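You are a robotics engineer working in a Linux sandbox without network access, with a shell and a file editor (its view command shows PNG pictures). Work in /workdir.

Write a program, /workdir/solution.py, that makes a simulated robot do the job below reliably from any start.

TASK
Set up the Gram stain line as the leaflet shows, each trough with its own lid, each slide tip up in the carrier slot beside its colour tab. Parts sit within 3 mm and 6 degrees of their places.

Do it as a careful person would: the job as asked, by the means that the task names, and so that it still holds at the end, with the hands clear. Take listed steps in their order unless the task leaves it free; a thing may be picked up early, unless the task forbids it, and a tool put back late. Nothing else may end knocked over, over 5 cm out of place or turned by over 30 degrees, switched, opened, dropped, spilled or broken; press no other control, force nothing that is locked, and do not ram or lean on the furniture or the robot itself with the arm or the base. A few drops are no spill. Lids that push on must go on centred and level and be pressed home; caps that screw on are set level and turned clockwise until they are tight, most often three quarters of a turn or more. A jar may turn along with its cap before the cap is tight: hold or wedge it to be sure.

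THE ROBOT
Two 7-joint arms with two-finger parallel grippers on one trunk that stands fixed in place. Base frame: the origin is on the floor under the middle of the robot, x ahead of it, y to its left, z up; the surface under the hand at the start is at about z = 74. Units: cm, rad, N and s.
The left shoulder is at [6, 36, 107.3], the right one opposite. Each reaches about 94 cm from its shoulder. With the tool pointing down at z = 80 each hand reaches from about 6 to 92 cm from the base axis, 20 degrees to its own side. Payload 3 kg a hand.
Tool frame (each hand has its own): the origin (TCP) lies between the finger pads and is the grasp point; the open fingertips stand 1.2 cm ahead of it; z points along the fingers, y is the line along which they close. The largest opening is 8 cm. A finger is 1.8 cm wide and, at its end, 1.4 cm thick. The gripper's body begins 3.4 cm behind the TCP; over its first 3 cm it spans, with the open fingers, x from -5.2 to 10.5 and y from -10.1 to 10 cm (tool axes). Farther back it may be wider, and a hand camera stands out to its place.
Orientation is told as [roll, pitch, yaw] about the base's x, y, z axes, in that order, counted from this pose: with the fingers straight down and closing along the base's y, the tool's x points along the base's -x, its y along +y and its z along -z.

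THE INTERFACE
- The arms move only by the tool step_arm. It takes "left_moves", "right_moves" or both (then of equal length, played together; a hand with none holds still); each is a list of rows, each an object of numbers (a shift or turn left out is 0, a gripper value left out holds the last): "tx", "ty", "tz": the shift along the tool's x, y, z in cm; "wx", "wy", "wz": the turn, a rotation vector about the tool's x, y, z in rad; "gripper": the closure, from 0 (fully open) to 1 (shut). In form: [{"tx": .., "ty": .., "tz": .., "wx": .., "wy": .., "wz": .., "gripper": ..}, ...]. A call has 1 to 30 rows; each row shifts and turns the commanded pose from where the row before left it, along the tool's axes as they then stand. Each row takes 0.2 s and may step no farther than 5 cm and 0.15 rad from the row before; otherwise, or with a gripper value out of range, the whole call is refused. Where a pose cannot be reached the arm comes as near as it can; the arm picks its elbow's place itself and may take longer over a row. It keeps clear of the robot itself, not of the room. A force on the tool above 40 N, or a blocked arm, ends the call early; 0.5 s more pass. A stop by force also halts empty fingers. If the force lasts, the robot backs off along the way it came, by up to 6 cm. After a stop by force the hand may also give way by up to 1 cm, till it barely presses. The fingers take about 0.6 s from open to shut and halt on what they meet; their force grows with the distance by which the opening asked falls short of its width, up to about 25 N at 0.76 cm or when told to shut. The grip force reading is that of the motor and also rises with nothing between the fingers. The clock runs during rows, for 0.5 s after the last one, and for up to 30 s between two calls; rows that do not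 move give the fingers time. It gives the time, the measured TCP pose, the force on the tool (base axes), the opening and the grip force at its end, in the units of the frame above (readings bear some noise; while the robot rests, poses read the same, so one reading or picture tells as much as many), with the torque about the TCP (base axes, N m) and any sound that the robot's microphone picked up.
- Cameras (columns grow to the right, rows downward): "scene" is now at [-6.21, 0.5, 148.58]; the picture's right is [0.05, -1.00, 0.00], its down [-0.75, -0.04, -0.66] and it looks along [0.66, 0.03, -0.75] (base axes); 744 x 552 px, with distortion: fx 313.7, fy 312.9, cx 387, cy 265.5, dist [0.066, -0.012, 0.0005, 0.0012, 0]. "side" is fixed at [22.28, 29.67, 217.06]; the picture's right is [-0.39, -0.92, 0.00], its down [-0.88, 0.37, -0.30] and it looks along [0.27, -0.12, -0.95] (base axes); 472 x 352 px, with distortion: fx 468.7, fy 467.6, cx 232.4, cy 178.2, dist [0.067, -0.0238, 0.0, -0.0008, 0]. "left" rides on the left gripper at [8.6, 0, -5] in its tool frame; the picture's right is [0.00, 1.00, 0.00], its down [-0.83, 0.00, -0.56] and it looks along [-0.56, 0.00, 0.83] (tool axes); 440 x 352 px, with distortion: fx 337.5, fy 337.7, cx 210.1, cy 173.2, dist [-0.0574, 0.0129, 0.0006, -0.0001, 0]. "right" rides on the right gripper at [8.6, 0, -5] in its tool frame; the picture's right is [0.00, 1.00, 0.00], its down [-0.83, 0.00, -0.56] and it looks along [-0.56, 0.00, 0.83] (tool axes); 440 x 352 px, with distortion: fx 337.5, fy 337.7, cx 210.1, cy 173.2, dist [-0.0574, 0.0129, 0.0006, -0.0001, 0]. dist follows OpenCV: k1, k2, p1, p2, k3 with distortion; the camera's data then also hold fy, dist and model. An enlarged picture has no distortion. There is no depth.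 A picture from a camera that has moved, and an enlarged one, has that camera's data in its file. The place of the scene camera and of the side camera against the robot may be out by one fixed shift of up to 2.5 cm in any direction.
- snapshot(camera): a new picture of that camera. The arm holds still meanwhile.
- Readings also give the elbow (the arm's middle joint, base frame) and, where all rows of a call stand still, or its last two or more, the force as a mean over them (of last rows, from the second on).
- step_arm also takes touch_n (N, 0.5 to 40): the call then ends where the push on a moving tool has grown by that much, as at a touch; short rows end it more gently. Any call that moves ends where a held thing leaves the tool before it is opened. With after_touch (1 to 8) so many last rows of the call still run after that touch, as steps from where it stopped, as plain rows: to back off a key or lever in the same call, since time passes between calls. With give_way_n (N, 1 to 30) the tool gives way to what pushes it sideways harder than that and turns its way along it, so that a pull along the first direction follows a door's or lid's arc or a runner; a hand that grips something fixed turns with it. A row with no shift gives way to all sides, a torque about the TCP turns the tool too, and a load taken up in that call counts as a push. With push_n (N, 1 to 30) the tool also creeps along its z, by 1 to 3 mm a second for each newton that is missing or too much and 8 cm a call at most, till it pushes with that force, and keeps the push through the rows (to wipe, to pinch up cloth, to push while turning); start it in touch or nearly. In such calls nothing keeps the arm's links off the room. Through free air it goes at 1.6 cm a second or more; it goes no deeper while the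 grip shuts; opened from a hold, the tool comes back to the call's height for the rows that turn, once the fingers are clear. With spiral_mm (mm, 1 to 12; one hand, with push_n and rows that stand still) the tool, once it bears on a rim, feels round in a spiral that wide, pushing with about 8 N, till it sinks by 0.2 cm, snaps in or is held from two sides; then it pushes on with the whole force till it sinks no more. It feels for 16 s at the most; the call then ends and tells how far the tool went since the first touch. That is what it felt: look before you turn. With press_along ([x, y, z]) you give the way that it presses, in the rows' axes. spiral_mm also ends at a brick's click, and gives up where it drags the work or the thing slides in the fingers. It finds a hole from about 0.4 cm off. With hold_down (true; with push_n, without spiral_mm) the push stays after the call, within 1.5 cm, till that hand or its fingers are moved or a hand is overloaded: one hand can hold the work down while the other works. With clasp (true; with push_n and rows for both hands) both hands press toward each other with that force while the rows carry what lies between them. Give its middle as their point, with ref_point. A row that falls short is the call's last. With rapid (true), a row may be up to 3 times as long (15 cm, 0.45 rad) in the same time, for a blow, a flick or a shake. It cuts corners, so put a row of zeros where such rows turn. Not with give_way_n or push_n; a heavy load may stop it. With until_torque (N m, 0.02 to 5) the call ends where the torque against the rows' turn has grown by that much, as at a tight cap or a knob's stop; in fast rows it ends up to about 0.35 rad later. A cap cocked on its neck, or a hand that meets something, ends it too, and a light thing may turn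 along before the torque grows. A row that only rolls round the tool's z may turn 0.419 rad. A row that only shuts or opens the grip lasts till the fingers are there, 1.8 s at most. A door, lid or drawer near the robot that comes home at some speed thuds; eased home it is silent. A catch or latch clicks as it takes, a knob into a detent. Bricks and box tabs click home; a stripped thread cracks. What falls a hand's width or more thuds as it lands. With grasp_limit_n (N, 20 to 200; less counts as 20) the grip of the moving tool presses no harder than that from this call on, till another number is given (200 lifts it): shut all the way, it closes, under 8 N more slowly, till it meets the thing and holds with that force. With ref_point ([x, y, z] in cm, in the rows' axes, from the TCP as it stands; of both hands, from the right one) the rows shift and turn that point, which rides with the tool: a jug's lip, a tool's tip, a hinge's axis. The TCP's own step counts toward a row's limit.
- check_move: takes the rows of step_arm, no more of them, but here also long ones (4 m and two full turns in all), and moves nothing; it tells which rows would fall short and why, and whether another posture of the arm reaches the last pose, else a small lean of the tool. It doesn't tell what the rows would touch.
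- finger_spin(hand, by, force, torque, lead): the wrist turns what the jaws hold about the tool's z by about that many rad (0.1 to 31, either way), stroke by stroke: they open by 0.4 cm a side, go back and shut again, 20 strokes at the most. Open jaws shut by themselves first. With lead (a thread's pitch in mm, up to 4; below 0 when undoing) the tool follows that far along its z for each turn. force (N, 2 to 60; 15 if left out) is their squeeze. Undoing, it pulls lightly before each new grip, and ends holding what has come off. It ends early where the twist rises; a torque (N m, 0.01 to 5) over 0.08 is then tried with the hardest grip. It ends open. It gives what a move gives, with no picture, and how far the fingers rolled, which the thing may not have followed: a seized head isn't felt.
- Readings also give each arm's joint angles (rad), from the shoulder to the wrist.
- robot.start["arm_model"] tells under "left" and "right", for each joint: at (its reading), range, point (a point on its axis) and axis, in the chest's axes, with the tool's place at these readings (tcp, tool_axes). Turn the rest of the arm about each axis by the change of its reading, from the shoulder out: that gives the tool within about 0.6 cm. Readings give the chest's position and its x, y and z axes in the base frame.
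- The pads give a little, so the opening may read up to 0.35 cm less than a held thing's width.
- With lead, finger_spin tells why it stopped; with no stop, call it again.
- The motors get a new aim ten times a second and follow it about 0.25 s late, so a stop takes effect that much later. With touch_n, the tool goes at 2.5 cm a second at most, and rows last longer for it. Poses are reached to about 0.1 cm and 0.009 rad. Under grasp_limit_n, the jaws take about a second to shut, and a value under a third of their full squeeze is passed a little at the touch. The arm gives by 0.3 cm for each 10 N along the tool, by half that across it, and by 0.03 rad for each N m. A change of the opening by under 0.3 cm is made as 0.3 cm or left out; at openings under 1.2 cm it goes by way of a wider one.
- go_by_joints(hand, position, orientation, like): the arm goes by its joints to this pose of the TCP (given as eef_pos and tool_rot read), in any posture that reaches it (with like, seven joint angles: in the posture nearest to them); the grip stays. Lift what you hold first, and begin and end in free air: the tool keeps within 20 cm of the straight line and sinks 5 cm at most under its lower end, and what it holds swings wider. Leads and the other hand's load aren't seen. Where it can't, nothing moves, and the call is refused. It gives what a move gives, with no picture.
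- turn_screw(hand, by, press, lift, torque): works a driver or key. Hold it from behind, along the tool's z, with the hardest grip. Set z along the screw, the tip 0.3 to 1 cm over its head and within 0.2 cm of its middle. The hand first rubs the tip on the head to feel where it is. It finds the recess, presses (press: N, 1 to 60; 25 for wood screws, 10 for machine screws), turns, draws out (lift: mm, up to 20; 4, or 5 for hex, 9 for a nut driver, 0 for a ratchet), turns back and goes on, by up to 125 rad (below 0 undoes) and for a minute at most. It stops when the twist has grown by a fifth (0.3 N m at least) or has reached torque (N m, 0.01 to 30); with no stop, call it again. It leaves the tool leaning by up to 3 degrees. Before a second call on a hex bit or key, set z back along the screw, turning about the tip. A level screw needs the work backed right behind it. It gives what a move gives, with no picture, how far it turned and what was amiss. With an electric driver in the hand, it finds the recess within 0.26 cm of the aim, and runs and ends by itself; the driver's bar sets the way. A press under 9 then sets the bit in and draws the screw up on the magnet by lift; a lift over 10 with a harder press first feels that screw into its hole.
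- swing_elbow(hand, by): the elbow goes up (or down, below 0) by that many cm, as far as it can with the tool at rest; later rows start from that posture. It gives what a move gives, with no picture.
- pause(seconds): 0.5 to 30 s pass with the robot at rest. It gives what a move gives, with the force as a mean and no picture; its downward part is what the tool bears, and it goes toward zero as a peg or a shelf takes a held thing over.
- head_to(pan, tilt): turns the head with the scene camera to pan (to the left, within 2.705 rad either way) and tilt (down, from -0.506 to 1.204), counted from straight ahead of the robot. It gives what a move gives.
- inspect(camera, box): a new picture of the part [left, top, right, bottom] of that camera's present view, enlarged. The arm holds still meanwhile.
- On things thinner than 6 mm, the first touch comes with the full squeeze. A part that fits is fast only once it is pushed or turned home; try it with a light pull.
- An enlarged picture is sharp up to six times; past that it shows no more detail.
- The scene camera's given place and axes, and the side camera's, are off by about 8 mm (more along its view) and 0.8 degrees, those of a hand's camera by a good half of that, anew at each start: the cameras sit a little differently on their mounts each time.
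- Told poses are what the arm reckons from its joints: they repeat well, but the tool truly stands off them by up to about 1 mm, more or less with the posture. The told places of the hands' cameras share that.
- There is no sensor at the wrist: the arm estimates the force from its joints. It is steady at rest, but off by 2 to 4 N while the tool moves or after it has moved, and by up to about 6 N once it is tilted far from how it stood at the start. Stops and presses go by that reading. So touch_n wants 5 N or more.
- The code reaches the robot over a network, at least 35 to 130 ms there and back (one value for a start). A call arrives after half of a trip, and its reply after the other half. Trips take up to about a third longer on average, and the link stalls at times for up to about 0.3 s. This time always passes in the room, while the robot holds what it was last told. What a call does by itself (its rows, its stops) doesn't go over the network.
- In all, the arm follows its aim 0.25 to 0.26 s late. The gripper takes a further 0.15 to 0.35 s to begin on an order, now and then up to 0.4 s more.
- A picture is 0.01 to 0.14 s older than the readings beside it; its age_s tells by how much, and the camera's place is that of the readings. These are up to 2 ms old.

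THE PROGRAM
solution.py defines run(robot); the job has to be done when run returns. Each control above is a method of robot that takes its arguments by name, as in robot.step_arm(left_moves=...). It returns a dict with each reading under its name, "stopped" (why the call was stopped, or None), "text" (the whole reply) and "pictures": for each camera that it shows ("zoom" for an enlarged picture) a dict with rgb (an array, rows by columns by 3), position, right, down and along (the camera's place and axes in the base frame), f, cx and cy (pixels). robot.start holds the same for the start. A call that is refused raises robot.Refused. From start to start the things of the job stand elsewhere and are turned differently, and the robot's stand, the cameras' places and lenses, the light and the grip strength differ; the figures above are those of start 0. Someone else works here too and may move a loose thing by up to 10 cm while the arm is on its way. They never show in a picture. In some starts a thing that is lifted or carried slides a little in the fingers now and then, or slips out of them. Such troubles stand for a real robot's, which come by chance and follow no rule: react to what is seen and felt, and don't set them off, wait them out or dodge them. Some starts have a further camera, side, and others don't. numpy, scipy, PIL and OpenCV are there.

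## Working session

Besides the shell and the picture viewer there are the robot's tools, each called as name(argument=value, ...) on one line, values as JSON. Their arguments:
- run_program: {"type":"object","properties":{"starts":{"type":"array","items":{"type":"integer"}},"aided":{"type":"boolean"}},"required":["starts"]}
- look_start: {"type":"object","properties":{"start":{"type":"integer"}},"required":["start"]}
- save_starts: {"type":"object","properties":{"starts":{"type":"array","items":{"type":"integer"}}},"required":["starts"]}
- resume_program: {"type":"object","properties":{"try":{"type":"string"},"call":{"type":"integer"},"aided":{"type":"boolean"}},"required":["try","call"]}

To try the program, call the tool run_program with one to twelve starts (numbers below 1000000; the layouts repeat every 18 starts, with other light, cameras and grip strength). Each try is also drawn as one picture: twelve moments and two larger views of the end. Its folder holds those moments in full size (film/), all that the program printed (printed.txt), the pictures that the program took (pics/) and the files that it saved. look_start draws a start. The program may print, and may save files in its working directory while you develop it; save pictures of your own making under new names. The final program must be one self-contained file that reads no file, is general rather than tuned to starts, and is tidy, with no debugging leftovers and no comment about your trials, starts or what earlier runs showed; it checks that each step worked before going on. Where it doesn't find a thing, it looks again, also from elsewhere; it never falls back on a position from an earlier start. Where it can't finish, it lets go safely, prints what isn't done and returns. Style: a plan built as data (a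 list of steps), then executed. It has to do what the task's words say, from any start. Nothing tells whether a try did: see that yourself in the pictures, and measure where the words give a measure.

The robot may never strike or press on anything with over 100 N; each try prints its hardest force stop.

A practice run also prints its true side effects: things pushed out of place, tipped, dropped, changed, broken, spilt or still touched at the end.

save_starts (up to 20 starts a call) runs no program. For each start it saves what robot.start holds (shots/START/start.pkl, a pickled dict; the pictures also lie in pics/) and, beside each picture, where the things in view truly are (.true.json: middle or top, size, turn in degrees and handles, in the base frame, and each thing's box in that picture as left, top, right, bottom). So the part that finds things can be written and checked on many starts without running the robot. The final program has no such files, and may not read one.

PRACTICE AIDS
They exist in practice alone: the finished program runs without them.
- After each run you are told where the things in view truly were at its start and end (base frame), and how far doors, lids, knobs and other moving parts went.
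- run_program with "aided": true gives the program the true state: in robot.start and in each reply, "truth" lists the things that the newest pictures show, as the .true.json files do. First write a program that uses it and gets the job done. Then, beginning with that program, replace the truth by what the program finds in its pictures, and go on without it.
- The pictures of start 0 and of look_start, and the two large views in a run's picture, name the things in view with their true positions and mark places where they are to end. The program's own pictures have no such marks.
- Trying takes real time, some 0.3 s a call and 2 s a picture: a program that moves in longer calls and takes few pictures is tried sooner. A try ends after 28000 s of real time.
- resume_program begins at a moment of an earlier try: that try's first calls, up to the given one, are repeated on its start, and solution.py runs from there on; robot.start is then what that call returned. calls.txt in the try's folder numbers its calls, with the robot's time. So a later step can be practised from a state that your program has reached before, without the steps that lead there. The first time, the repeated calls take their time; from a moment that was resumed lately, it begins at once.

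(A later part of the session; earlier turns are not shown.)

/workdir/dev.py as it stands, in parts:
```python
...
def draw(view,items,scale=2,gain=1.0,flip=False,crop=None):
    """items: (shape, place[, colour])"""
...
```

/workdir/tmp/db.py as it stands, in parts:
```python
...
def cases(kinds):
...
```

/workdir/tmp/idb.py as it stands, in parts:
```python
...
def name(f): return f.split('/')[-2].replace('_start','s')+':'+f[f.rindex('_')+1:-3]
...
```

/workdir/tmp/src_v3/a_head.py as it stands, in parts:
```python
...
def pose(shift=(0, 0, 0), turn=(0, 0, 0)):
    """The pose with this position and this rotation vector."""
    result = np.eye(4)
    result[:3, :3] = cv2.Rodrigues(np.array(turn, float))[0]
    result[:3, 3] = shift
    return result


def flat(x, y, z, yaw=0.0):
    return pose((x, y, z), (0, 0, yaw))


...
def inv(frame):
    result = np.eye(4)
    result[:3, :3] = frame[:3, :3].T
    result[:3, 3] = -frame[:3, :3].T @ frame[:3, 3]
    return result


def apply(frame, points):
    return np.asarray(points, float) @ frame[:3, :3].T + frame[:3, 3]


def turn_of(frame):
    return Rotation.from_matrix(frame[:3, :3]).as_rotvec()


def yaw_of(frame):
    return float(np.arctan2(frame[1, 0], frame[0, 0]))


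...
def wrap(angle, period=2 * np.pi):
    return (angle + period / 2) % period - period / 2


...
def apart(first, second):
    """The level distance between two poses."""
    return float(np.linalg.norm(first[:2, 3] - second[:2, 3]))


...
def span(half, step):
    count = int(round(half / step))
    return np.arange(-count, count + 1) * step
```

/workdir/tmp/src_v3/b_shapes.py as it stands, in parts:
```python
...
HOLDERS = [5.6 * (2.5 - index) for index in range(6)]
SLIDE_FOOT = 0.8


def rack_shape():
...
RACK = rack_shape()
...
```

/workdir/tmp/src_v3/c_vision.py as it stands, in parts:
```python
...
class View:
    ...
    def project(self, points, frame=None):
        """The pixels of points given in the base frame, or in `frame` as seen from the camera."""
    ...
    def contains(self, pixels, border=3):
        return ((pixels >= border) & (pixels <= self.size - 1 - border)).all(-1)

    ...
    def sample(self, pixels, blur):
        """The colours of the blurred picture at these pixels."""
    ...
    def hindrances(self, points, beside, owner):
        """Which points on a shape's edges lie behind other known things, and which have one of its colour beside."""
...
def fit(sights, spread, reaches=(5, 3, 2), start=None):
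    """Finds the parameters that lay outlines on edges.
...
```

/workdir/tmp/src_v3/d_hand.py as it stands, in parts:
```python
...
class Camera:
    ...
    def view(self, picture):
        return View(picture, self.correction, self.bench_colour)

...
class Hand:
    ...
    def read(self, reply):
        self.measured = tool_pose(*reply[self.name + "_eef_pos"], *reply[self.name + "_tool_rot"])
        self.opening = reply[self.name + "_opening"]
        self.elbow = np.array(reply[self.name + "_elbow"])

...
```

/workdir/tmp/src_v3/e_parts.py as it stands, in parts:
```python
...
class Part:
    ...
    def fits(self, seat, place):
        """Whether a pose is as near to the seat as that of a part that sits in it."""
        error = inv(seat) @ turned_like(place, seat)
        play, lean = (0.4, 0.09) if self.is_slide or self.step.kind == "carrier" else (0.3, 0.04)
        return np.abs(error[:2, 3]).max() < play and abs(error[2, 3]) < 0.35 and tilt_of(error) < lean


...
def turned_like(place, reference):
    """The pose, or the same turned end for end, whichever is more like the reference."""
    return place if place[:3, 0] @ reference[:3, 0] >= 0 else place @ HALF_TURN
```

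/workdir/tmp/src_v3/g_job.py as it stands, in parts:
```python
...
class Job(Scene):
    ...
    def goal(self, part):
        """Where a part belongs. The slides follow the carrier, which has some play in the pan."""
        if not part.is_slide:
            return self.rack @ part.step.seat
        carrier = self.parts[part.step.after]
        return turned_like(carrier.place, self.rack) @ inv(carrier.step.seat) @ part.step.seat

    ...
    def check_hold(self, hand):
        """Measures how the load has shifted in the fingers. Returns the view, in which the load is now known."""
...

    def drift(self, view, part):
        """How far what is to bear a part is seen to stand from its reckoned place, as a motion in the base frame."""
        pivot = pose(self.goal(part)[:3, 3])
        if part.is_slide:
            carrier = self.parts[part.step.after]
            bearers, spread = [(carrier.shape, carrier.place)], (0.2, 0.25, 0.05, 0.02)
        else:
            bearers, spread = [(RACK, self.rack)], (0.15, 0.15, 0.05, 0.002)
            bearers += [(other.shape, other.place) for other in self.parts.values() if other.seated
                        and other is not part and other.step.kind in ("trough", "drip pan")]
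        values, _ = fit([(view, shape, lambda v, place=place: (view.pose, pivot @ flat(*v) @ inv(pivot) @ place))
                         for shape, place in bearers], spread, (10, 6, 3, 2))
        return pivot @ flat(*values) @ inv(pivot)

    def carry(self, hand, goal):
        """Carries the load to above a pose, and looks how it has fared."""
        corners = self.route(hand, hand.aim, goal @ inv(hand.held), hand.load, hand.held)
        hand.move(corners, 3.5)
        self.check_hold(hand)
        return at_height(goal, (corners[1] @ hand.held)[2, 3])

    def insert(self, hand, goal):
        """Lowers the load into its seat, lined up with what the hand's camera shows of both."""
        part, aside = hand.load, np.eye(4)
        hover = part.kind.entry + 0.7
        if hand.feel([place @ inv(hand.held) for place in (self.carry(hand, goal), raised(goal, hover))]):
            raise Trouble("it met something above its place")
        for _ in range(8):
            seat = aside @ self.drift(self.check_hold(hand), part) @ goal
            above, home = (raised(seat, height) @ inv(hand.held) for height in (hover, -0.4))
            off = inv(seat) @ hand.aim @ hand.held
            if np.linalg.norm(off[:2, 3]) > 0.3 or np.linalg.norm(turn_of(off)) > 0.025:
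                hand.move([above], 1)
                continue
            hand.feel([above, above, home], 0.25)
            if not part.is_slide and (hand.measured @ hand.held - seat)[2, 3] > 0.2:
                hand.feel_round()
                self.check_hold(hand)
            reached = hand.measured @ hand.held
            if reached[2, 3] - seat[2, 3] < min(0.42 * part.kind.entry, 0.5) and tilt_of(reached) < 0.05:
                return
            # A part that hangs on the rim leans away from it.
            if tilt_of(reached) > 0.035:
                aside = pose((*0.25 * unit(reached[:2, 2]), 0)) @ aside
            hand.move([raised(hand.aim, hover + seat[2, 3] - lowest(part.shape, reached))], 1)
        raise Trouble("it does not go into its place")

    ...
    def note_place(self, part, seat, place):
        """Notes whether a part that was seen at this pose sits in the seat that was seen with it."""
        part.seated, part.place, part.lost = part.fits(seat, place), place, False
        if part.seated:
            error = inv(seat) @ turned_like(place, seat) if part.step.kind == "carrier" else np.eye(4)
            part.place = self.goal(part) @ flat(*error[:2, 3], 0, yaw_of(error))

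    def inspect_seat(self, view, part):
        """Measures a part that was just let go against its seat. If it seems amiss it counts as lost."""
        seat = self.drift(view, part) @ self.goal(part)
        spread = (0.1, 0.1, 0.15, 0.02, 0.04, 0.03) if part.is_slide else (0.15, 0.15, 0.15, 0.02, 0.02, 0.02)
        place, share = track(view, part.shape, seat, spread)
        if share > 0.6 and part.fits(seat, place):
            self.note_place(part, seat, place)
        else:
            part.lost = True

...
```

View /workdir/tmp/m0.png

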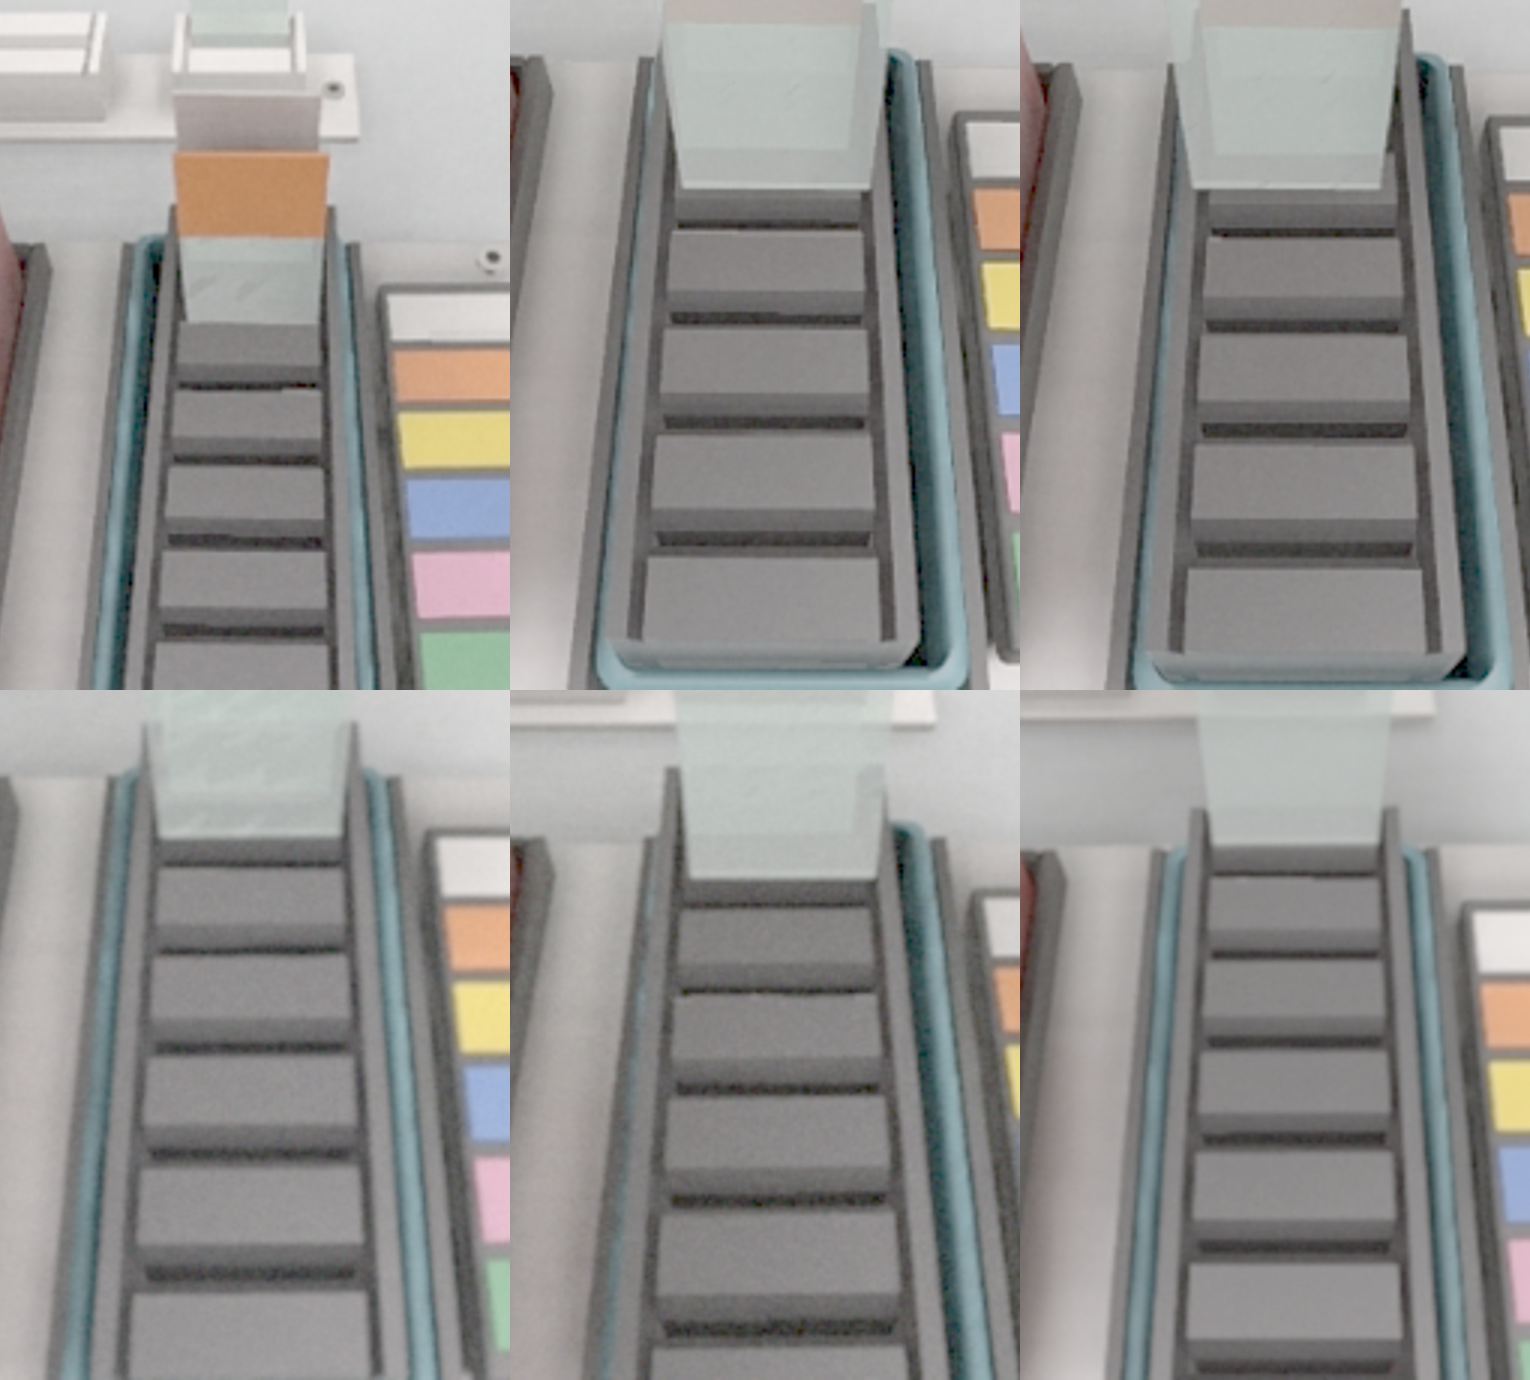

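```bash
cd /workdir && cat > tmp/d4.py <<'E'
from tmp.db import *
rows=[];last=None
for r,j,p,v,d in cases(['slide']):
    c=j.parts['carrier','black']; t=d['truth'].get(('carrier','black'))
    pl=flat(t['centre'][0],t['centre'][1],c.place[2,3],np.radians(wrap(t['yaw']+90,180)))
    xs=span(4.6,0.1); ys=span(2.6,0.01)
    P=np.stack(np.broadcast_arrays(xs[:,None],ys,3.4),-1); W=apply(pl,P); px=v.project(W)
    mid=W[:,len(ys)//2]
    ok=v.contains(px).all(1)&~v.hindrances(mid,mid,c.shape)[0]
    prof=v.sample(px,0.6)[ok].mean(0)
    if r!=last: rows+=[np.zeros_like(prof)]*2
    last=r
    rows+=[prof/np.median(prof[160:360].mean(1))*0.6]*5
im=np.clip(np.array(rows),0,1)
I=Image.fromarray((255*im).astype(np.uint8)); I=I.resize((I.width*2,I.height)); d=ImageDraw.Draw(I)
for y in (-1.8,-1.55,-1.4,0,1.4,1.55,1.8): d.line([(y+2.6)*200,0,(y+2.6)*200,12],fill=(255,0,0))
I.save('tmp/m0.png')
E
./py tmp/d4.py
```

```text
(no output)
```

View /workdir/tmp/m0.png

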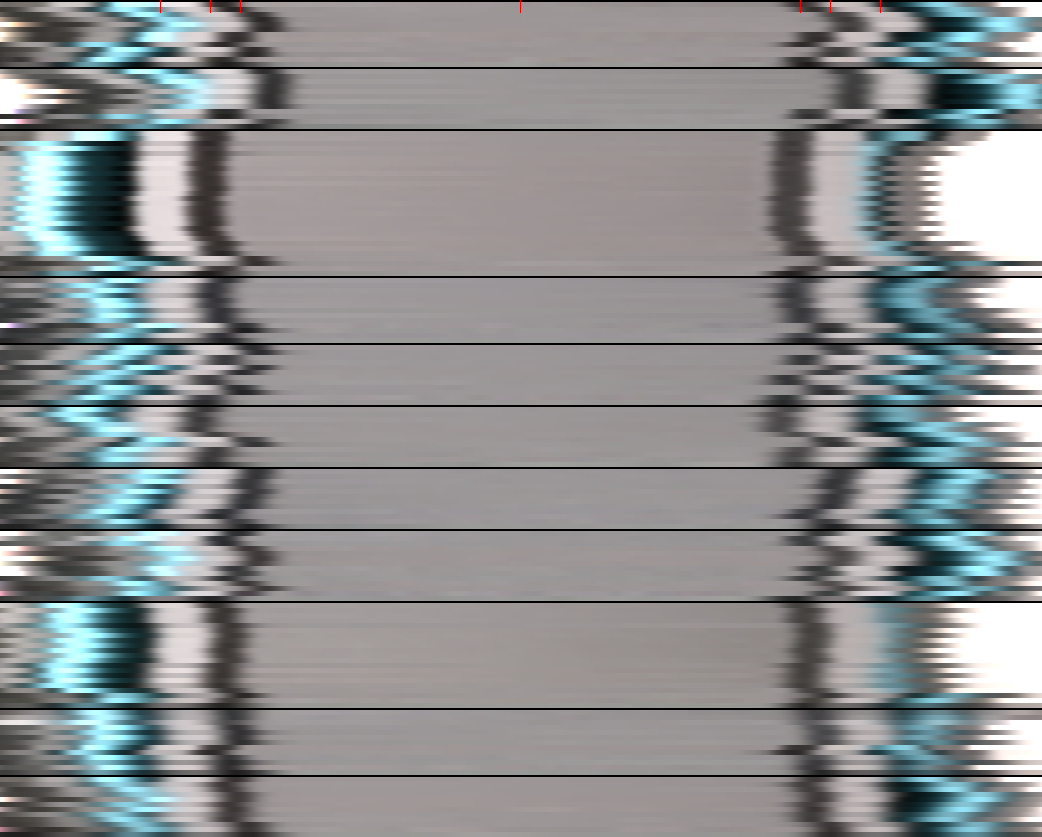

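```bash
cd /workdir && python - <<'E'
import re
p='src/c_vision.py'; s=open(p).read()
s=s.rstrip('\n')+'''


def line_up(view, carrier, place):
    """Shifts and turns a carrier sideways till the dark chamfers inside its walls lie where the view shows them."""
    trials = [place @ flat(0, y, 0, yaw) for y in span(0.6, 0.02) for yaw in span(0.04, 0.008)]
    scores = -0.05 * np.array([apart(trial, place) ** 2 + 20 * yaw_of(inv(place) @ trial) ** 2 for trial in trials])
    for side in (-1, 1):
        stripes = np.array([[(x, side * (CHAMFER + aside), carrier.size[2]) for x in span(4.5, 0.15)]
                            for aside in (0, -0.2, 0.2)])
        points = apply(place, stripes[0])
        shown = view.contains(view.project(points)) & ~view.hindrances(points, points, carrier)[0]
        if shown.sum() > 5:
            pixels = view.project(np.array([apply(trial, stripes[:, shown]) for trial in trials]))
            dark, inner, outer = view.sample(pixels, 0.8).mean(-1).transpose(1, 0, 2)
            scores += (1 - dark / np.minimum(inner, outer).clip(0.05)).clip(-0.3, 0.3).mean(1)
    return trials[scores.argmax()]


'''
open(p,'w').write(s)
p='src/b_shapes.py'; s=open(p).read()
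s=s.replace("SLIDE_FOOT = 0.8\n","SLIDE_FOOT = 0.8\nCHAMFER = 1.46\n")
open(p,'w').write(s)
p='src/g_job.py'; s=open(p).read()
a=s.index("        pivot = pose(self.goal(part)[:3, 3])"); b=s.index("    def carry(")
s=s[:a]+'''        pivot = pose(self.goal(part)[:3, 3])
        bearers = [(RACK, self.rack)] + [(other.shape, other.place) for other in self.parts.values() if other.seated
                                         and other is not part and other.step.kind in ("trough", "drip pan")]
        values, _ = fit([(view, shape, lambda v, place=place: (view.pose, pivot @ flat(*v) @ inv(pivot) @ place))
                         for shape, place in bearers], (0.15, 0.15, 0.05, 0.002), (10, 6, 3, 2))
        motion = pivot @ flat(*values) @ inv(pivot)
        if part.is_slide:
            carrier = self.parts[part.step.after]
            motion = line_up(view, carrier.shape, motion @ carrier.place) @ inv(carrier.place)
        return motion

'''+s[b:]
open(p,'w').write(s)
E
cat > tmp/d2.py <<'E'
from tmp.db import *
import collections
out=collections.defaultdict(list); lu=line_up; rec={}
def line_up(v,sh,pl):
    r=lu(v,sh,pl); rec['a']=pl; return r
T=[]
for r,j,p,v,d in cases(['slide']):
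    c=j.parts['carrier','black']; t=d['truth'].get(('carrier','black'))
    t0=time.time(); D=j.drift(v,p); T.append(time.time()-t0); pl=D@c.place
    e=(pl@c.shape.middle)[:3,3]-np.array(t['centre']); e1=(rec['a']@inv(c.place)@j.goal(p)-j.goal(p))[:3,3]
    out[r].append('%s%s%d[%.2f %.2f](%.2f %.2f %.0f)'%(p.name[0],'H' if d['load'] is not None else '-',d['n'],*e1[:2],*e[:2],np.degrees(wrap(yaw_of(pl)-np.radians(t['yaw']+90),np.pi))))
for k,v in out.items(): print(k,' '.join(v))
print(np.mean(T))
E
./py tmp/d2.py
```

```text
Traceback (most recent call last):
  File "/workdir/tmp/d2.py", line 10, in <module>
    e=(pl@c.shape.middle)[:3,3]-np.array(t['centre']); e1=(rec['a']@inv(c.place)@j.goal(p)-j.goal(p))[:3,3]
                                                           ~~~^^^^^
KeyError: 'a'
```

```bash
cd /workdir && sed -i 's/^def line_up(v,sh,pl):/def lu2(v,sh,pl):/; s/^T=\[\]/T=[]; Job.drift.__globals__["line_up"]=lu2/' tmp/d2.py && ./py tmp/d2.py
```

```text
20 wH227[-0.04 -0.18](-0.03 -0.04 -0) w-231[-0.04 -0.13](-0.03 0.02 -0) oH244[-0.05 -0.00](-0.04 0.15 0) o-248[-0.07 -0.01](-0.06 0.19 1) yH259[-0.04 0.01](-0.03 0.19 0) y-263[-0.04 0.01](0.07 0.23 1) bH275[-0.03 -0.14](0.08 0.05 1) bH278[-0.03 -0.15](0.08 0.02 -0) b-282[-0.01 -0.15](0.10 -0.11 -1) pH294[-0.02 0.01](0.09 0.21 2) p-298[-0.03 0.02](0.08 0.21 1) gH310[-0.02 -0.15](0.08 -0.19 -2) g-314[-0.06 -0.16](0.05 -0.38 1)
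21 wH248[-0.08 0.24](-0.08 0.17 -0) w-252[-0.09 0.25](-0.18 0.24 -1) oH263[-0.07 0.24](-0.16 0.22 -0) o-267[-0.10 0.24](-0.09 0.22 0) yH278[-0.06 0.24](-0.05 0.23 0) y-282[-0.10 0.21](-0.09 0.22 0) bH293[-0.05 0.22](-0.04 0.12 -2) b-297[-0.07 0.21](0.04 0.28 1) pH310[-0.03 -0.00](0.08 0.05 1) p-314[-0.03 0.01](0.18 0.12 2) gH326[-0.09 0.22](0.12 0.42 3) g-330[-0.08 0.23](0.02 0.35 3)
22 wH247[-0.16 -0.26](-0.01 -0.11 0) wH250[-0.14 -0.26](0.01 -0.09 0) w-254[-0.14 -0.25](0.01 -0.10 -0) oH265[-0.13 -0.24](0.02 -0.11 -1) o-269[-0.14 -0.21](0.01 -0.10 -1) yH280[-0.17 -0.22](-0.02 -0.11 -1) yH282[-0.16 -0.24](-0.01 -0.13 -1) yH284[-0.14 -0.22](0.00 -0.09 -0) yH286[-0.15 -0.23](-0.00 -0.14 -1) yH288[-0.12 -0.22](0.03 -0.09 -0) yH290[-0.14 -0.22](0.01 -0.11 -1) yH292[-0.14 -0.21](0.01 -0.04 1) yH294[-0.15 -0.23](-0.00 -0.11 -1) yH324[-0.13 -0.25](0.02 -0.15 -0) yH326[-0.11 -0.23](0.04 -0.13 -0) yH328[-0.14 -0.23](0.01 -0.12 -0) yH330[-0.14 -0.24](0.01 -0.14 -0) yH332[-0.10 -0.22](0.05 -0.11 0) yH334[-0.13 -0.22](0.02 -0.13 -0) yH336[-0.10 -0.25](0.04 -0.13 -0) yH338[-0.13 -0.22](0.02 -0.13 -0) yH368[-0.12 -0.20](0.03 -0.11 -0) y-372[-0.14 -0.21](-0.19 -0.08 -1) bH383[-0.10 -0.23](-0.15 -0.12 -2) b-387[-0.14 -0.19](-0.19 -0.12 -2) pH400[-0.08 -0.03](-0.13 0.06 -1) p-404[-0.06 -0.04](-0.11 0.19 1) gH417[-0.09 -0.24](-0.15 -0.09 -0) g-421[-0.15 -0.22](-0.10 -0.27 -2)
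23 wH270[0.06 -0.12](0.06 -0.02 0) w-274[0.05 -0.11](0.06 -0.07 -1) oH285[0.05 -0.13](0.06 -0.09 -1) o-289[0.07 -0.13](0.28 -0.11 -0) yH300[0.04 -0.10](0.25 -0.06 1) yH303[0.04 -0.12](0.25 -0.11 -0) y-307[0.05 -0.12](0.16 -0.07 -1) bH318[0.07 -0.12](0.18 -0.05 -0) b-322[0.07 -0.12](0.28 -0.04 0) pH335[-0.01 0.01](0.20 0.15 2) p-339[-0.01 -0.01](0.10 0.19 2) gH352[0.07 -0.14](0.18 0.02 1) g-356[0.09 -0.12](0.20 -0.07 0)
25 wH245[-0.02 0.01](-0.06 0.12 0) w-249[-0.03 0.02](0.03 0.17 1) oH261[-0.06 -0.18](0.01 -0.03 0) o-265[-0.08 -0.16](-0.12 -0.04 -0) yH277[0.02 0.03](-0.02 0.18 1) y-281[0.07 0.01](0.14 0.08 -0) bH294[0.02 -0.19](0.08 -0.14 -0) b-298[0.02 -0.14](0.09 -0.15 -1) pH310[0.04 0.02](0.10 0.01 -1) p-314[0.01 0.04](0.18 0.08 -0) gH327[0.01 -0.17](0.18 -0.20 -1) g-331[0.02 -0.19](-0.02 -0.41 2)
27 wH274[-0.11 -0.01](-0.07 -0.12 0) w-278[-0.11 -0.02](-0.17 -0.17 0) oH289[-0.10 0.00](-0.17 -0.13 0) o-293[-0.09 -0.01](-0.06 -0.12 1) yH304[-0.07 0.01](-0.04 -0.15 1) y-308[-0.07 0.03](-0.04 -0.06 0) bH321[-0.06 0.19](-0.03 0.12 1) b-325[-0.06 0.19](0.07 0.18 1) pH337[-0.08 0.03](0.05 -0.04 1) p-341[-0.06 0.03](0.07 0.04 2) gH352[-0.06 0.01](0.07 0.36 1) g-356[-0.08 0.03](0.05 0.26 -1)
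28 wH247[-0.22 0.09](-0.18 0.16 -1) w-251[-0.22 0.09](-0.28 0.14 -0) oH262[-0.20 0.07](-0.26 0.09 -0) o-266[-0.21 0.07](-0.27 0.07 -1) yH277[-0.23 0.10](-0.29 0.14 -0) y-281[-0.23 0.09](-0.19 0.08 -0) bH292[-0.17 0.08](-0.13 0.05 -1) b-296[-0.22 0.08](-0.08 0.02 -1) pH309[-0.03 -0.01](0.11 -0.10 -2) p-313[-0.04 0.01](0.10 -0.11 -1) gH325[-0.21 0.08](-0.07 -0.06 -2) g-329[-0.21 0.09](-0.07 0.02 -0)
29 wH250[-0.11 -0.08](0.13 0.03 -0) wH253[-0.14 -0.09](0.10 -0.03 0) w-257[-0.13 -0.09](-0.19 -0.02 -0) oH270[0.03 0.00](-0.03 0.09 0) o-274[0.05 -0.00](0.19 0.15 -0) yH285[0.04 -0.01](0.18 0.12 -1) y-289[0.05 -0.02](0.29 0.15 0) bH302[-0.14 -0.12](0.10 -0.02 -1) bH305[-0.13 -0.09](0.12 0.06 -0) b-309[-0.13 -0.10](-0.09 -0.09 -2) pH321[0.04 -0.03](0.08 -0.03 -2) p-325[0.05 -0.01](0.09 0.28 2) gH338[-0.15 -0.12](-0.11 -0.10 -2) g-342[-0.15 -0.12](-0.21 -0.06 0)
30 wH273[-0.21 -0.11](0.06 -0.08 0) wH276[-0.18 -0.07](-0.02 -0.02 0) wH278[-0.20 -0.10](-0.03 -0.04 0) wH280[-0.21 -0.10](-0.04 -0.05 0) w-284[-0.18 -0.07](-0.21 0.01 -0) oH295[-0.20 -0.11](-0.23 -0.01 -1) oH297[-0.17 -0.09](-0.20 0.01 -0) oH299[-0.20 -0.10](-0.24 0.02 -0) oH301[-0.20 -0.11](-0.23 -0.03 -1) oH303[-0.20 -0.13](-0.23 -0.03 -1) oH305[-0.20 -0.11](-0.23 -0.02 -1) oH307[-0.22 -0.10](-0.25 -0.00 -0) o-311[-0.15 -0.08](-0.18 -0.06 -1) yH322[-0.24 -0.09](-0.27 -0.01 1) y-326[-0.21 -0.07](-0.14 -0.06 -0) bH337[-0.21 -0.08](-0.14 -0.07 -0) b-341[-0.21 -0.06](-0.25 -0.09 -1) pH354[-0.06 -0.01](-0.09 0.03 0) p-358[-0.07 0.01](-0.11 0.16 2) gH370[-0.23 -0.08](-0.26 -0.15 -3) g-374[-0.20 -0.07](-0.03 -0.18 -2)
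42 wH228[-0.03 -0.03](-0.11 0.02 0) wH230[-0.02 -0.01](-0.10 0.04 0) w-234[-0.03 -0.03](-0.01 0.04 0) oH245[-0.01 -0.00](0.01 0.04 -0) o-249[-0.04 -0.00](-0.02 0.06 0) yH260[0.01 -0.00](0.03 0.08 1) y-264[0.00 0.01](0.02 0.14 1) bH277[0.19 -0.11](0.21 -0.08 -1) b-281[0.19 -0.10](0.21 -0.16 -1) pH293[-0.01 -0.01](0.01 0.06 1) p-297[-0.03 0.01](0.09 0.17 3) gH308[-0.01 0.01](0.11 0.03 1) g-312[-0.00 0.00](0.12 0.27 3)
44 wH242[-0.12 0.04](-0.14 0.02 -0) w-246[-0.02 0.04](-0.04 -0.00 -1) oH257[-0.02 0.05](-0.04 -0.01 -0) o-261[-0.02 0.04](-0.14 0.05 0) yH272[-0.03 0.04](-0.14 0.05 0) y-276[-0.02 0.05](-0.13 0.02 0) bH287[-0.03 0.07](-0.15 0.04 0) b-291[-0.02 0.07](-0.14 0.02 -0) pH302[-0.04 0.06](-0.16 0.07 1) p-306[-0.01 0.07](-0.12 0.16 1) gH317[-0.04 0.07](-0.15 0.16 1) g-321[-0.04 0.11](-0.06 0.29 2)
0.6704094775615295
```

```bash
cd /workdir && python - <<'E'
p='src/c_vision.py'; s=open(p).read()
a=s.index("def line_up(")
s=s[:a]+'''def line_up(view, carrier, place):
    """Shifts and turns a carrier sideways till the dark chamfers inside its walls lie where the view shows them."""
    moves = np.array(list(itertools.product(span(0.6, 0.02), span(0.04, 0.008))))
    trials = [place @ flat(0, y, 0, yaw) for y, yaw in moves]
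    scores = -moves ** 2 @ (0.05, 10)
    for side in (-1, 1):
        stripes = np.array([[(x, side * (CHAMFER + aside), carrier.size[2]) for x in span(4.5, 0.15)]
                            for aside in (0, -0.2, 0.2)])
        points = apply(place, stripes[0])
        shown = view.contains(view.project(points)) & ~view.hindrances(points, points, carrier)[0]
        pixels = view.project(np.array([apply(trial, stripes) for trial in trials]))
        dark, inner, outer = view.sample(pixels, 0.8).mean(-1).transpose(1, 0, 2)
        scores += (shown * (1 - dark / np.minimum(inner, outer).clip(0.05)).clip(-0.3, 0.3)).mean(1)
    return trials[scores.argmax()]


'''
open(p,'w').write(s)
p='src/g_job.py'; s=open(p).read()
a=s.index("    def drift("); b=s.index("    def carry(")
s=s[:a]+'''    def sight_seat(self, view, part):
        """Where a part's seat shows in a hand's view, going by the rack and by what sits in it."""
        pivot = pose(self.goal(part)[:3, 3])
        bearers = [(RACK, self.rack)] + [(other.shape, other.place) for other in self.parts.values() if other.seated
                                         and other is not part and other.step.kind in ("trough", "drip pan")]
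        values, _ = fit([(view, shape, lambda v, place=place: (view.pose, pivot @ flat(*v) @ inv(pivot) @ place))
                         for shape, place in bearers], (0.15, 0.15, 0.05, 0.002), (10, 6, 3, 2))
        drift = pivot @ flat(*values) @ inv(pivot)
        if part.is_slide:
            carrier = self.parts[part.step.after]
            carrier.place = inv(drift) @ line_up(view, carrier.shape, drift @ carrier.place)
        return drift @ self.goal(part)

'''+s[b:]
s=s.replace('''        return turned_like(carrier.place, self.rack) @ inv(carrier.step.seat) @ part.step.seat''','''        return carrier.place @ inv(carrier.step.seat) @ part.step.seat''')
s=s.replace('''        for _ in range(8):
            seat = aside @ self.drift(self.check_hold(hand), part) @ goal
''','''        for look in range(8):
            seat = aside @ turned_like(self.sight_seat(self.check_hold(hand), part), goal)
''')
s=s.replace('''            if np.linalg.norm(off[:2, 3]) > 0.3 or np.linalg.norm(turn_of(off)) > 0.025:
''','''            if look % 3 < 2 and (np.linalg.norm(off[:2, 3]) > 0.3 or np.linalg.norm(turn_of(off)) > 0.025):
''')
s=s.replace('''        part.seated, part.place, part.lost = part.fits(seat, place), place, False
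        if part.seated:
            error = inv(seat) @ turned_like(place, seat) if part.step.kind == "carrier" else np.eye(4)
            part.place = self.goal(part) @ flat(*error[:2, 3], 0, yaw_of(error))
''','''        part.seated, part.lost = part.fits(seat, place), False
        part.place = self.goal(part) if part.seated else place
''')
s=s.replace("seat = self.drift(view, part) @ self.goal(part)","seat = self.sight_seat(view, part)")
open(p,'w').write(s)
E
cat > tmp/d2.py <<'E'
from tmp.db import *
import collections
out=collections.defaultdict(list); T=[]; keep={}
for r,j,p,v,d in cases(['slide']):
    c=j.parts['carrier','black']; t=d['truth'].get(('carrier','black'))
    c.place=keep.get(r,j.goal(c))
    t0=time.time(); seat=j.sight_seat(v,p); T.append(time.time()-t0); keep[r]=c.place
    ts=flat(*t['centre'][:2],0,np.radians(wrap(t['yaw']+90,180)))@inv(c.step.seat)@p.step.seat
    e=(seat-ts)[:2,3]
    out[r].append('%s%s(%.0f %.0f %.0f)'%(p.name[0],'H' if d['load'] is not None else '-',*e*100,np.degrees(wrap(yaw_of(seat)-yaw_of(ts),np.pi))))
for k,v in out.items(): print(k,' '.join(v))
print(np.mean(T))
E
./py tmp/d2.py
```

```text
20 wH(-2 -6 -0) w-(-2 5 1) oH(-3 15 0) o-(-5 20 1) yH(-2 20 0) y-(8 22 1) bH(9 4 0) bH(9 1 -0) b-(10 -46 -0) pH(9 -29 -0) p-(8 -72 -0) gH(8 -115 -1) g-(5 -85 -0)
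21 wH(-13 17 0) w-(-23 18 -1) oH(-21 18 -1) o-(-14 22 0) yH(-10 19 -0) y-(-14 18 -0) bH(-9 21 0) b-(-1 22 0) pH(3 -1 -0) p-(13 -5 -2) gH(7 21 -1) g-(-2 12 -1)
22 wH(6 -11 0) wH(8 -9 0) w-(8 -10 0) oH(9 -10 0) o-(8 -10 0) yH(4 -9 1) yH(6 -11 1) yH(7 -7 1) yH(6 -10 1) yH(9 -8 0) yH(7 -9 1) yH(7 -5 1) yH(7 -7 1) yH(9 -10 1) yH(10 -7 1) yH(8 -8 1) yH(7 -11 1) yH(12 -10 0) yH(8 -9 1) yH(11 -9 1) yH(8 -6 1) yH(9 -5 1) y-(-13 -0 1) bH(-8 -7 0) b-(-13 -5 0) pH(-6 14 1) p-(-5 98 -0) gH(-9 70 -0) g-(-4 59 1)
23 wH(4 -2 0) w-(3 -13 -1) oH(3 -11 -1) o-(25 -12 -0) yH(22 -5 0) yH(22 -8 0) y-(13 -2 0) bH(15 -4 0) b-(25 -6 0) pH(17 7 0) p-(7 9 0) gH(15 -5 0) g-(17 -7 0)
25 wH(-2 14 1) w-(7 25 1) oH(4 0 1) o-(-8 -4 0) yH(2 17 0) y-(17 9 -0) bH(12 -15 -1) b-(12 -10 0) pH(14 5 -0) p-(22 11 1) gH(22 -13 1) g-(2 -20 0)
27 wH(-3 -12 0) w-(-13 -15 0) oH(-12 -13 0) o-(-1 -8 1) yH(1 -13 1) y-(1 -13 -1) bH(2 6 -1) b-(12 11 -0) pH(10 -8 0) p-(12 -8 0) gH(12 -9 1) g-(10 -12 0)
28 wH(-13 13 -0) w-(-23 14 0) oH(-21 13 0) o-(-22 3 -1) yH(-24 11 -0) y-(-14 14 1) bH(-9 12 1) b-(-3 9 1) pH(15 -1 1) p-(14 -1 2) gH(-3 5 1) g-(-2 8 -0)
29 wH(14 6 0) wH(11 -3 0) w-(-18 -5 -0) oH(-2 8 -0) o-(20 13 -1) yH(19 11 -1) y-(30 10 -1) bH(12 -0 -1) bH(13 4 -1) b-(-8 -6 -1) pH(9 5 -2) p-(10 19 -1) gH(-10 7 -2) g-(-20 -14 -1)
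30 wH(6 -5 0) wH(-1 -1 0) wH(-3 -2 0) wH(-4 -4 0) w-(-21 -0 -0) oH(-23 -3 -1) oH(-20 -1 -0) oH(-23 1 0) oH(-23 -4 -0) oH(-23 -6 -0) oH(-23 -4 -1) oH(-25 -2 -1) o-(-18 -3 0) yH(-27 -1 1) y-(-14 -0 1) bH(-14 -4 0) b-(-24 -4 -0) pH(-9 1 0) p-(-11 50 -0) gH(-26 45 -1) g-(-3 40 -1)
42 wH(-14 2 0) wH(-13 5 0) w-(-4 4 0) oH(-2 6 1) o-(-5 10 1) yH(-0 8 1) y-(-1 15 1) bH(17 -3 0) b-(18 -9 0) pH(-2 2 1) p-(6 6 1) gH(8 -1 1) g-(8 8 1)
44 wH(-15 3 0) w-(-5 -2 0) oH(-5 -3 -0) o-(-15 -1 -1) yH(-15 3 -0) y-(-14 -3 -1) bH(-16 0 -0) b-(-15 -3 -1) pH(-17 -2 -1) p-(-13 9 -1) gH(-16 8 -0) g-(-7 13 1)
0.7874180627015471
```

```bash
cd /workdir && cat > tmp/d3.py <<'E'
from tmp.db import *
ims=[]
for r,j,p,v,d in cases(['slide']):
    if '%s:%d'%(r,d['n']) in sys.argv[1:]:
        c=j.parts['carrier','black']; c.place=j.goal(c); seat=j.sight_seat(v,p); place=seat@inv(p.step.seat)@c.step.seat
        I=draw(v,[],3,2.6); D=ImageDraw.Draw(I)
        pts=apply(place,[(x,s*CHAMFER,3.4) for x in span(4.5,.15) for s in (-1,1)]); hid=v.hindrances(pts,pts,c.shape)[0]
        for (u,w),h in zip((v.project(pts)+.5)*3,hid): D.ellipse([u-1,w-1,u+1,w+1],fill=(255,0,0) if h else (0,255,0))
        ims.append(I.crop((130*3,20*3,300*3,240*3)).rotate(180))
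cat(ims,cols=min(3,len(ims)))
E
./py tmp/d3.py 20:282 22:404 30:358 20:310 22:417 30:374
```

```text
(no output)
```

View /workdir/tmp/m0.png

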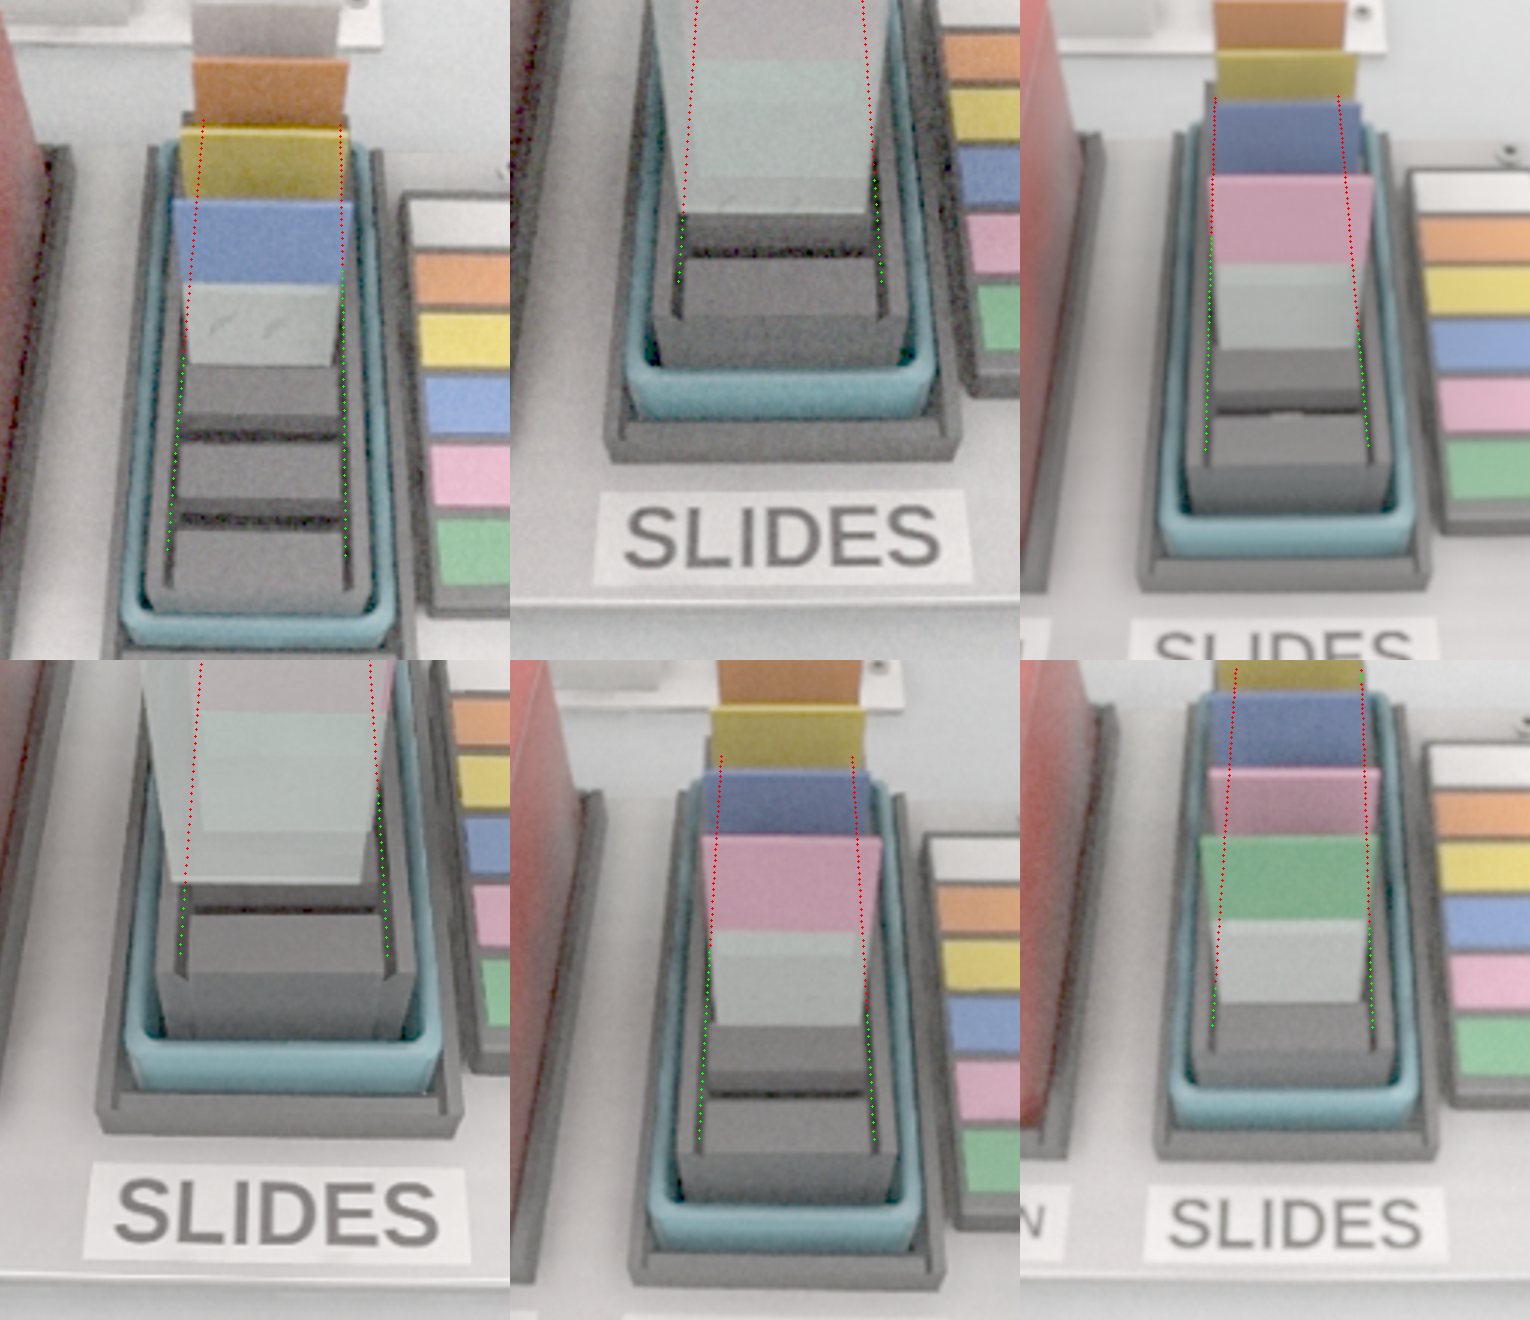

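```bash
cd /workdir && python - <<'E'
p='src/c_vision.py'; s=open(p).read()
a=s.index("def line_up(")
s=s[:a]+'''def line_up(view, carrier, place):
    """Shifts and turns a carrier within its play till the dark chamfers inside both its walls lie where they show."""
    moves = np.array(list(itertools.product(span(0.4, 0.02), span(0.04, 0.008))))
    trials = [place @ flat(0, y, 0, yaw) for y, yaw in moves]
    stripes = np.array([[[(x, side * (CHAMFER + aside), carrier.size[2]) for x in span(4.8, 0.15)] for side in (-1, 1)]
                        for aside in (0, -0.2, 0.2)])
    points = apply(place, stripes[0]).reshape(-1, 3)
    shown = view.contains(view.project(points)) & ~view.hindrances(points, points, carrier)[0]
    pixels = view.project(np.stack([apply(trial, stripes) for trial in trials], 1))
    dark, inner, outer = view.sample(pixels, 0.8).mean(-1)
    darkness = (1 - dark / np.minimum(inner, outer).clip(0.05)).clip(-0.3, 0.3) * shown.reshape(2, -1).all(0)
    return trials[(darkness.mean(2).min(1) - moves ** 2 @ (0.02, 4)).argmax()]


'''
open(p,'w').write(s)
p='src/g_job.py'; s=open(p).read()
s=s.replace("line_up(view, carrier.shape, drift @ carrier.place)","line_up(view, carrier.shape, drift @ self.goal(carrier))")
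open(p,'w').write(s)
E
./py tmp/d2.py
```

```text
20 wH(-2 -11 -1) w-(-2 -0 0) oH(-3 15 0) o-(-5 20 1) yH(-2 18 1) y-(8 18 0) bH(9 5 1) bH(9 6 1) b-(11 -9 -1) pH(10 14 2) p-(9 12 1) gH(10 -9 -1) g-(6 -4 0)
21 wH(-13 18 1) w-(-23 19 -0) oH(-21 16 -1) o-(-14 20 0) yH(-10 17 -0) y-(-14 16 -0) bH(-9 20 1) b-(-1 16 -1) pH(3 -1 -0) p-(13 -2 0) gH(7 22 1) g-(-3 15 1)
22 wH(6 -10 1) wH(8 -11 0) w-(8 -12 0) oH(9 -14 0) o-(8 -5 1) yH(5 -11 1) yH(6 -13 1) yH(7 -8 1) yH(7 -12 1) yH(9 -11 1) yH(8 -11 1) yH(7 -13 0) yH(7 -11 1) yH(9 -11 1) yH(11 -9 1) yH(8 -10 1) yH(7 -10 1) yH(12 -11 1) yH(9 -9 1) yH(11 -11 1) yH(9 -8 1) yH(9 -7 1) y-(-13 -7 -0) bH(-8 -10 -0) b-(-12 -7 0) pH(-6 10 0) p-(-4 9 -1) gH(-8 -3 -1) g-(-3 -13 0)
23 wH(4 -7 -0) w-(3 -18 -1) oH(3 -11 -1) o-(25 -11 0) yH(22 -10 -0) yH(22 -8 0) y-(13 1 1) bH(15 -4 1) b-(25 -4 1) pH(17 9 0) p-(7 7 -0) gH(15 -7 0) g-(17 -3 0)
25 wH(-2 10 -0) w-(7 18 1) oH(4 -1 0) o-(-8 -0 1) yH(2 21 1) y-(17 -3 -1) bH(12 -13 -1) b-(12 -10 0) pH(14 3 -0) p-(21 5 0) gH(21 -14 0) g-(2 -18 0)
27 wH(-3 -14 0) w-(-13 -20 -0) oH(-12 -17 -0) o-(-1 -16 0) yH(1 -14 1) y-(1 -6 1) bH(2 8 -0) b-(12 14 1) pH(10 -8 1) p-(12 -8 1) gH(12 -10 0) g-(10 -4 0)
28 wH(-13 11 -0) w-(-23 11 -0) oH(-21 15 0) o-(-22 9 -0) yH(-24 11 -1) y-(-14 10 0) bH(-9 10 1) b-(-3 8 0) pH(15 -3 1) p-(14 -8 0) gH(-3 6 -0) g-(-2 5 1)
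29 wH(14 1 -0) wH(12 -9 -1) w-(-18 -7 -0) oH(-2 6 -0) o-(20 8 -1) yH(19 7 -2) y-(30 12 -0) bH(12 1 -1) bH(13 4 -1) b-(-8 2 1) pH(9 4 -1) p-(10 15 -0) gH(-10 5 1) g-(-20 -4 1)
30 wH(6 -6 1) wH(-1 -0 1) wH(-3 -6 0) wH(-4 -6 0) w-(-21 -2 -0) oH(-23 -5 -1) oH(-20 -5 -1) oH(-23 -1 -0) oH(-23 -6 -0) oH(-23 -9 -1) oH(-23 -8 -1) oH(-25 -6 -1) o-(-18 -5 0) yH(-27 -1 1) y-(-14 -7 0) bH(-14 -6 0) b-(-25 -8 -0) pH(-9 1 0) p-(-10 2 -2) gH(-26 -2 -1) g-(-3 -3 -1)
42 wH(-14 2 0) wH(-13 3 0) w-(-4 1 1) oH(-2 6 1) o-(-5 6 1) yH(-0 6 1) y-(-1 11 1) bH(17 -5 0) b-(18 -10 0) pH(-2 -3 -0) p-(6 4 1) gH(8 -2 -0) g-(8 9 1)
44 wH(-15 1 0) w-(-5 -5 0) oH(-5 -3 -0) o-(-15 -1 -1) yH(-15 3 -0) y-(-14 -5 -1) bH(-16 0 -0) b-(-15 -3 -1) pH(-17 -2 -0) p-(-13 5 -1) gH(-16 11 -0) g-(-7 15 0)
0.6032089090054752
```

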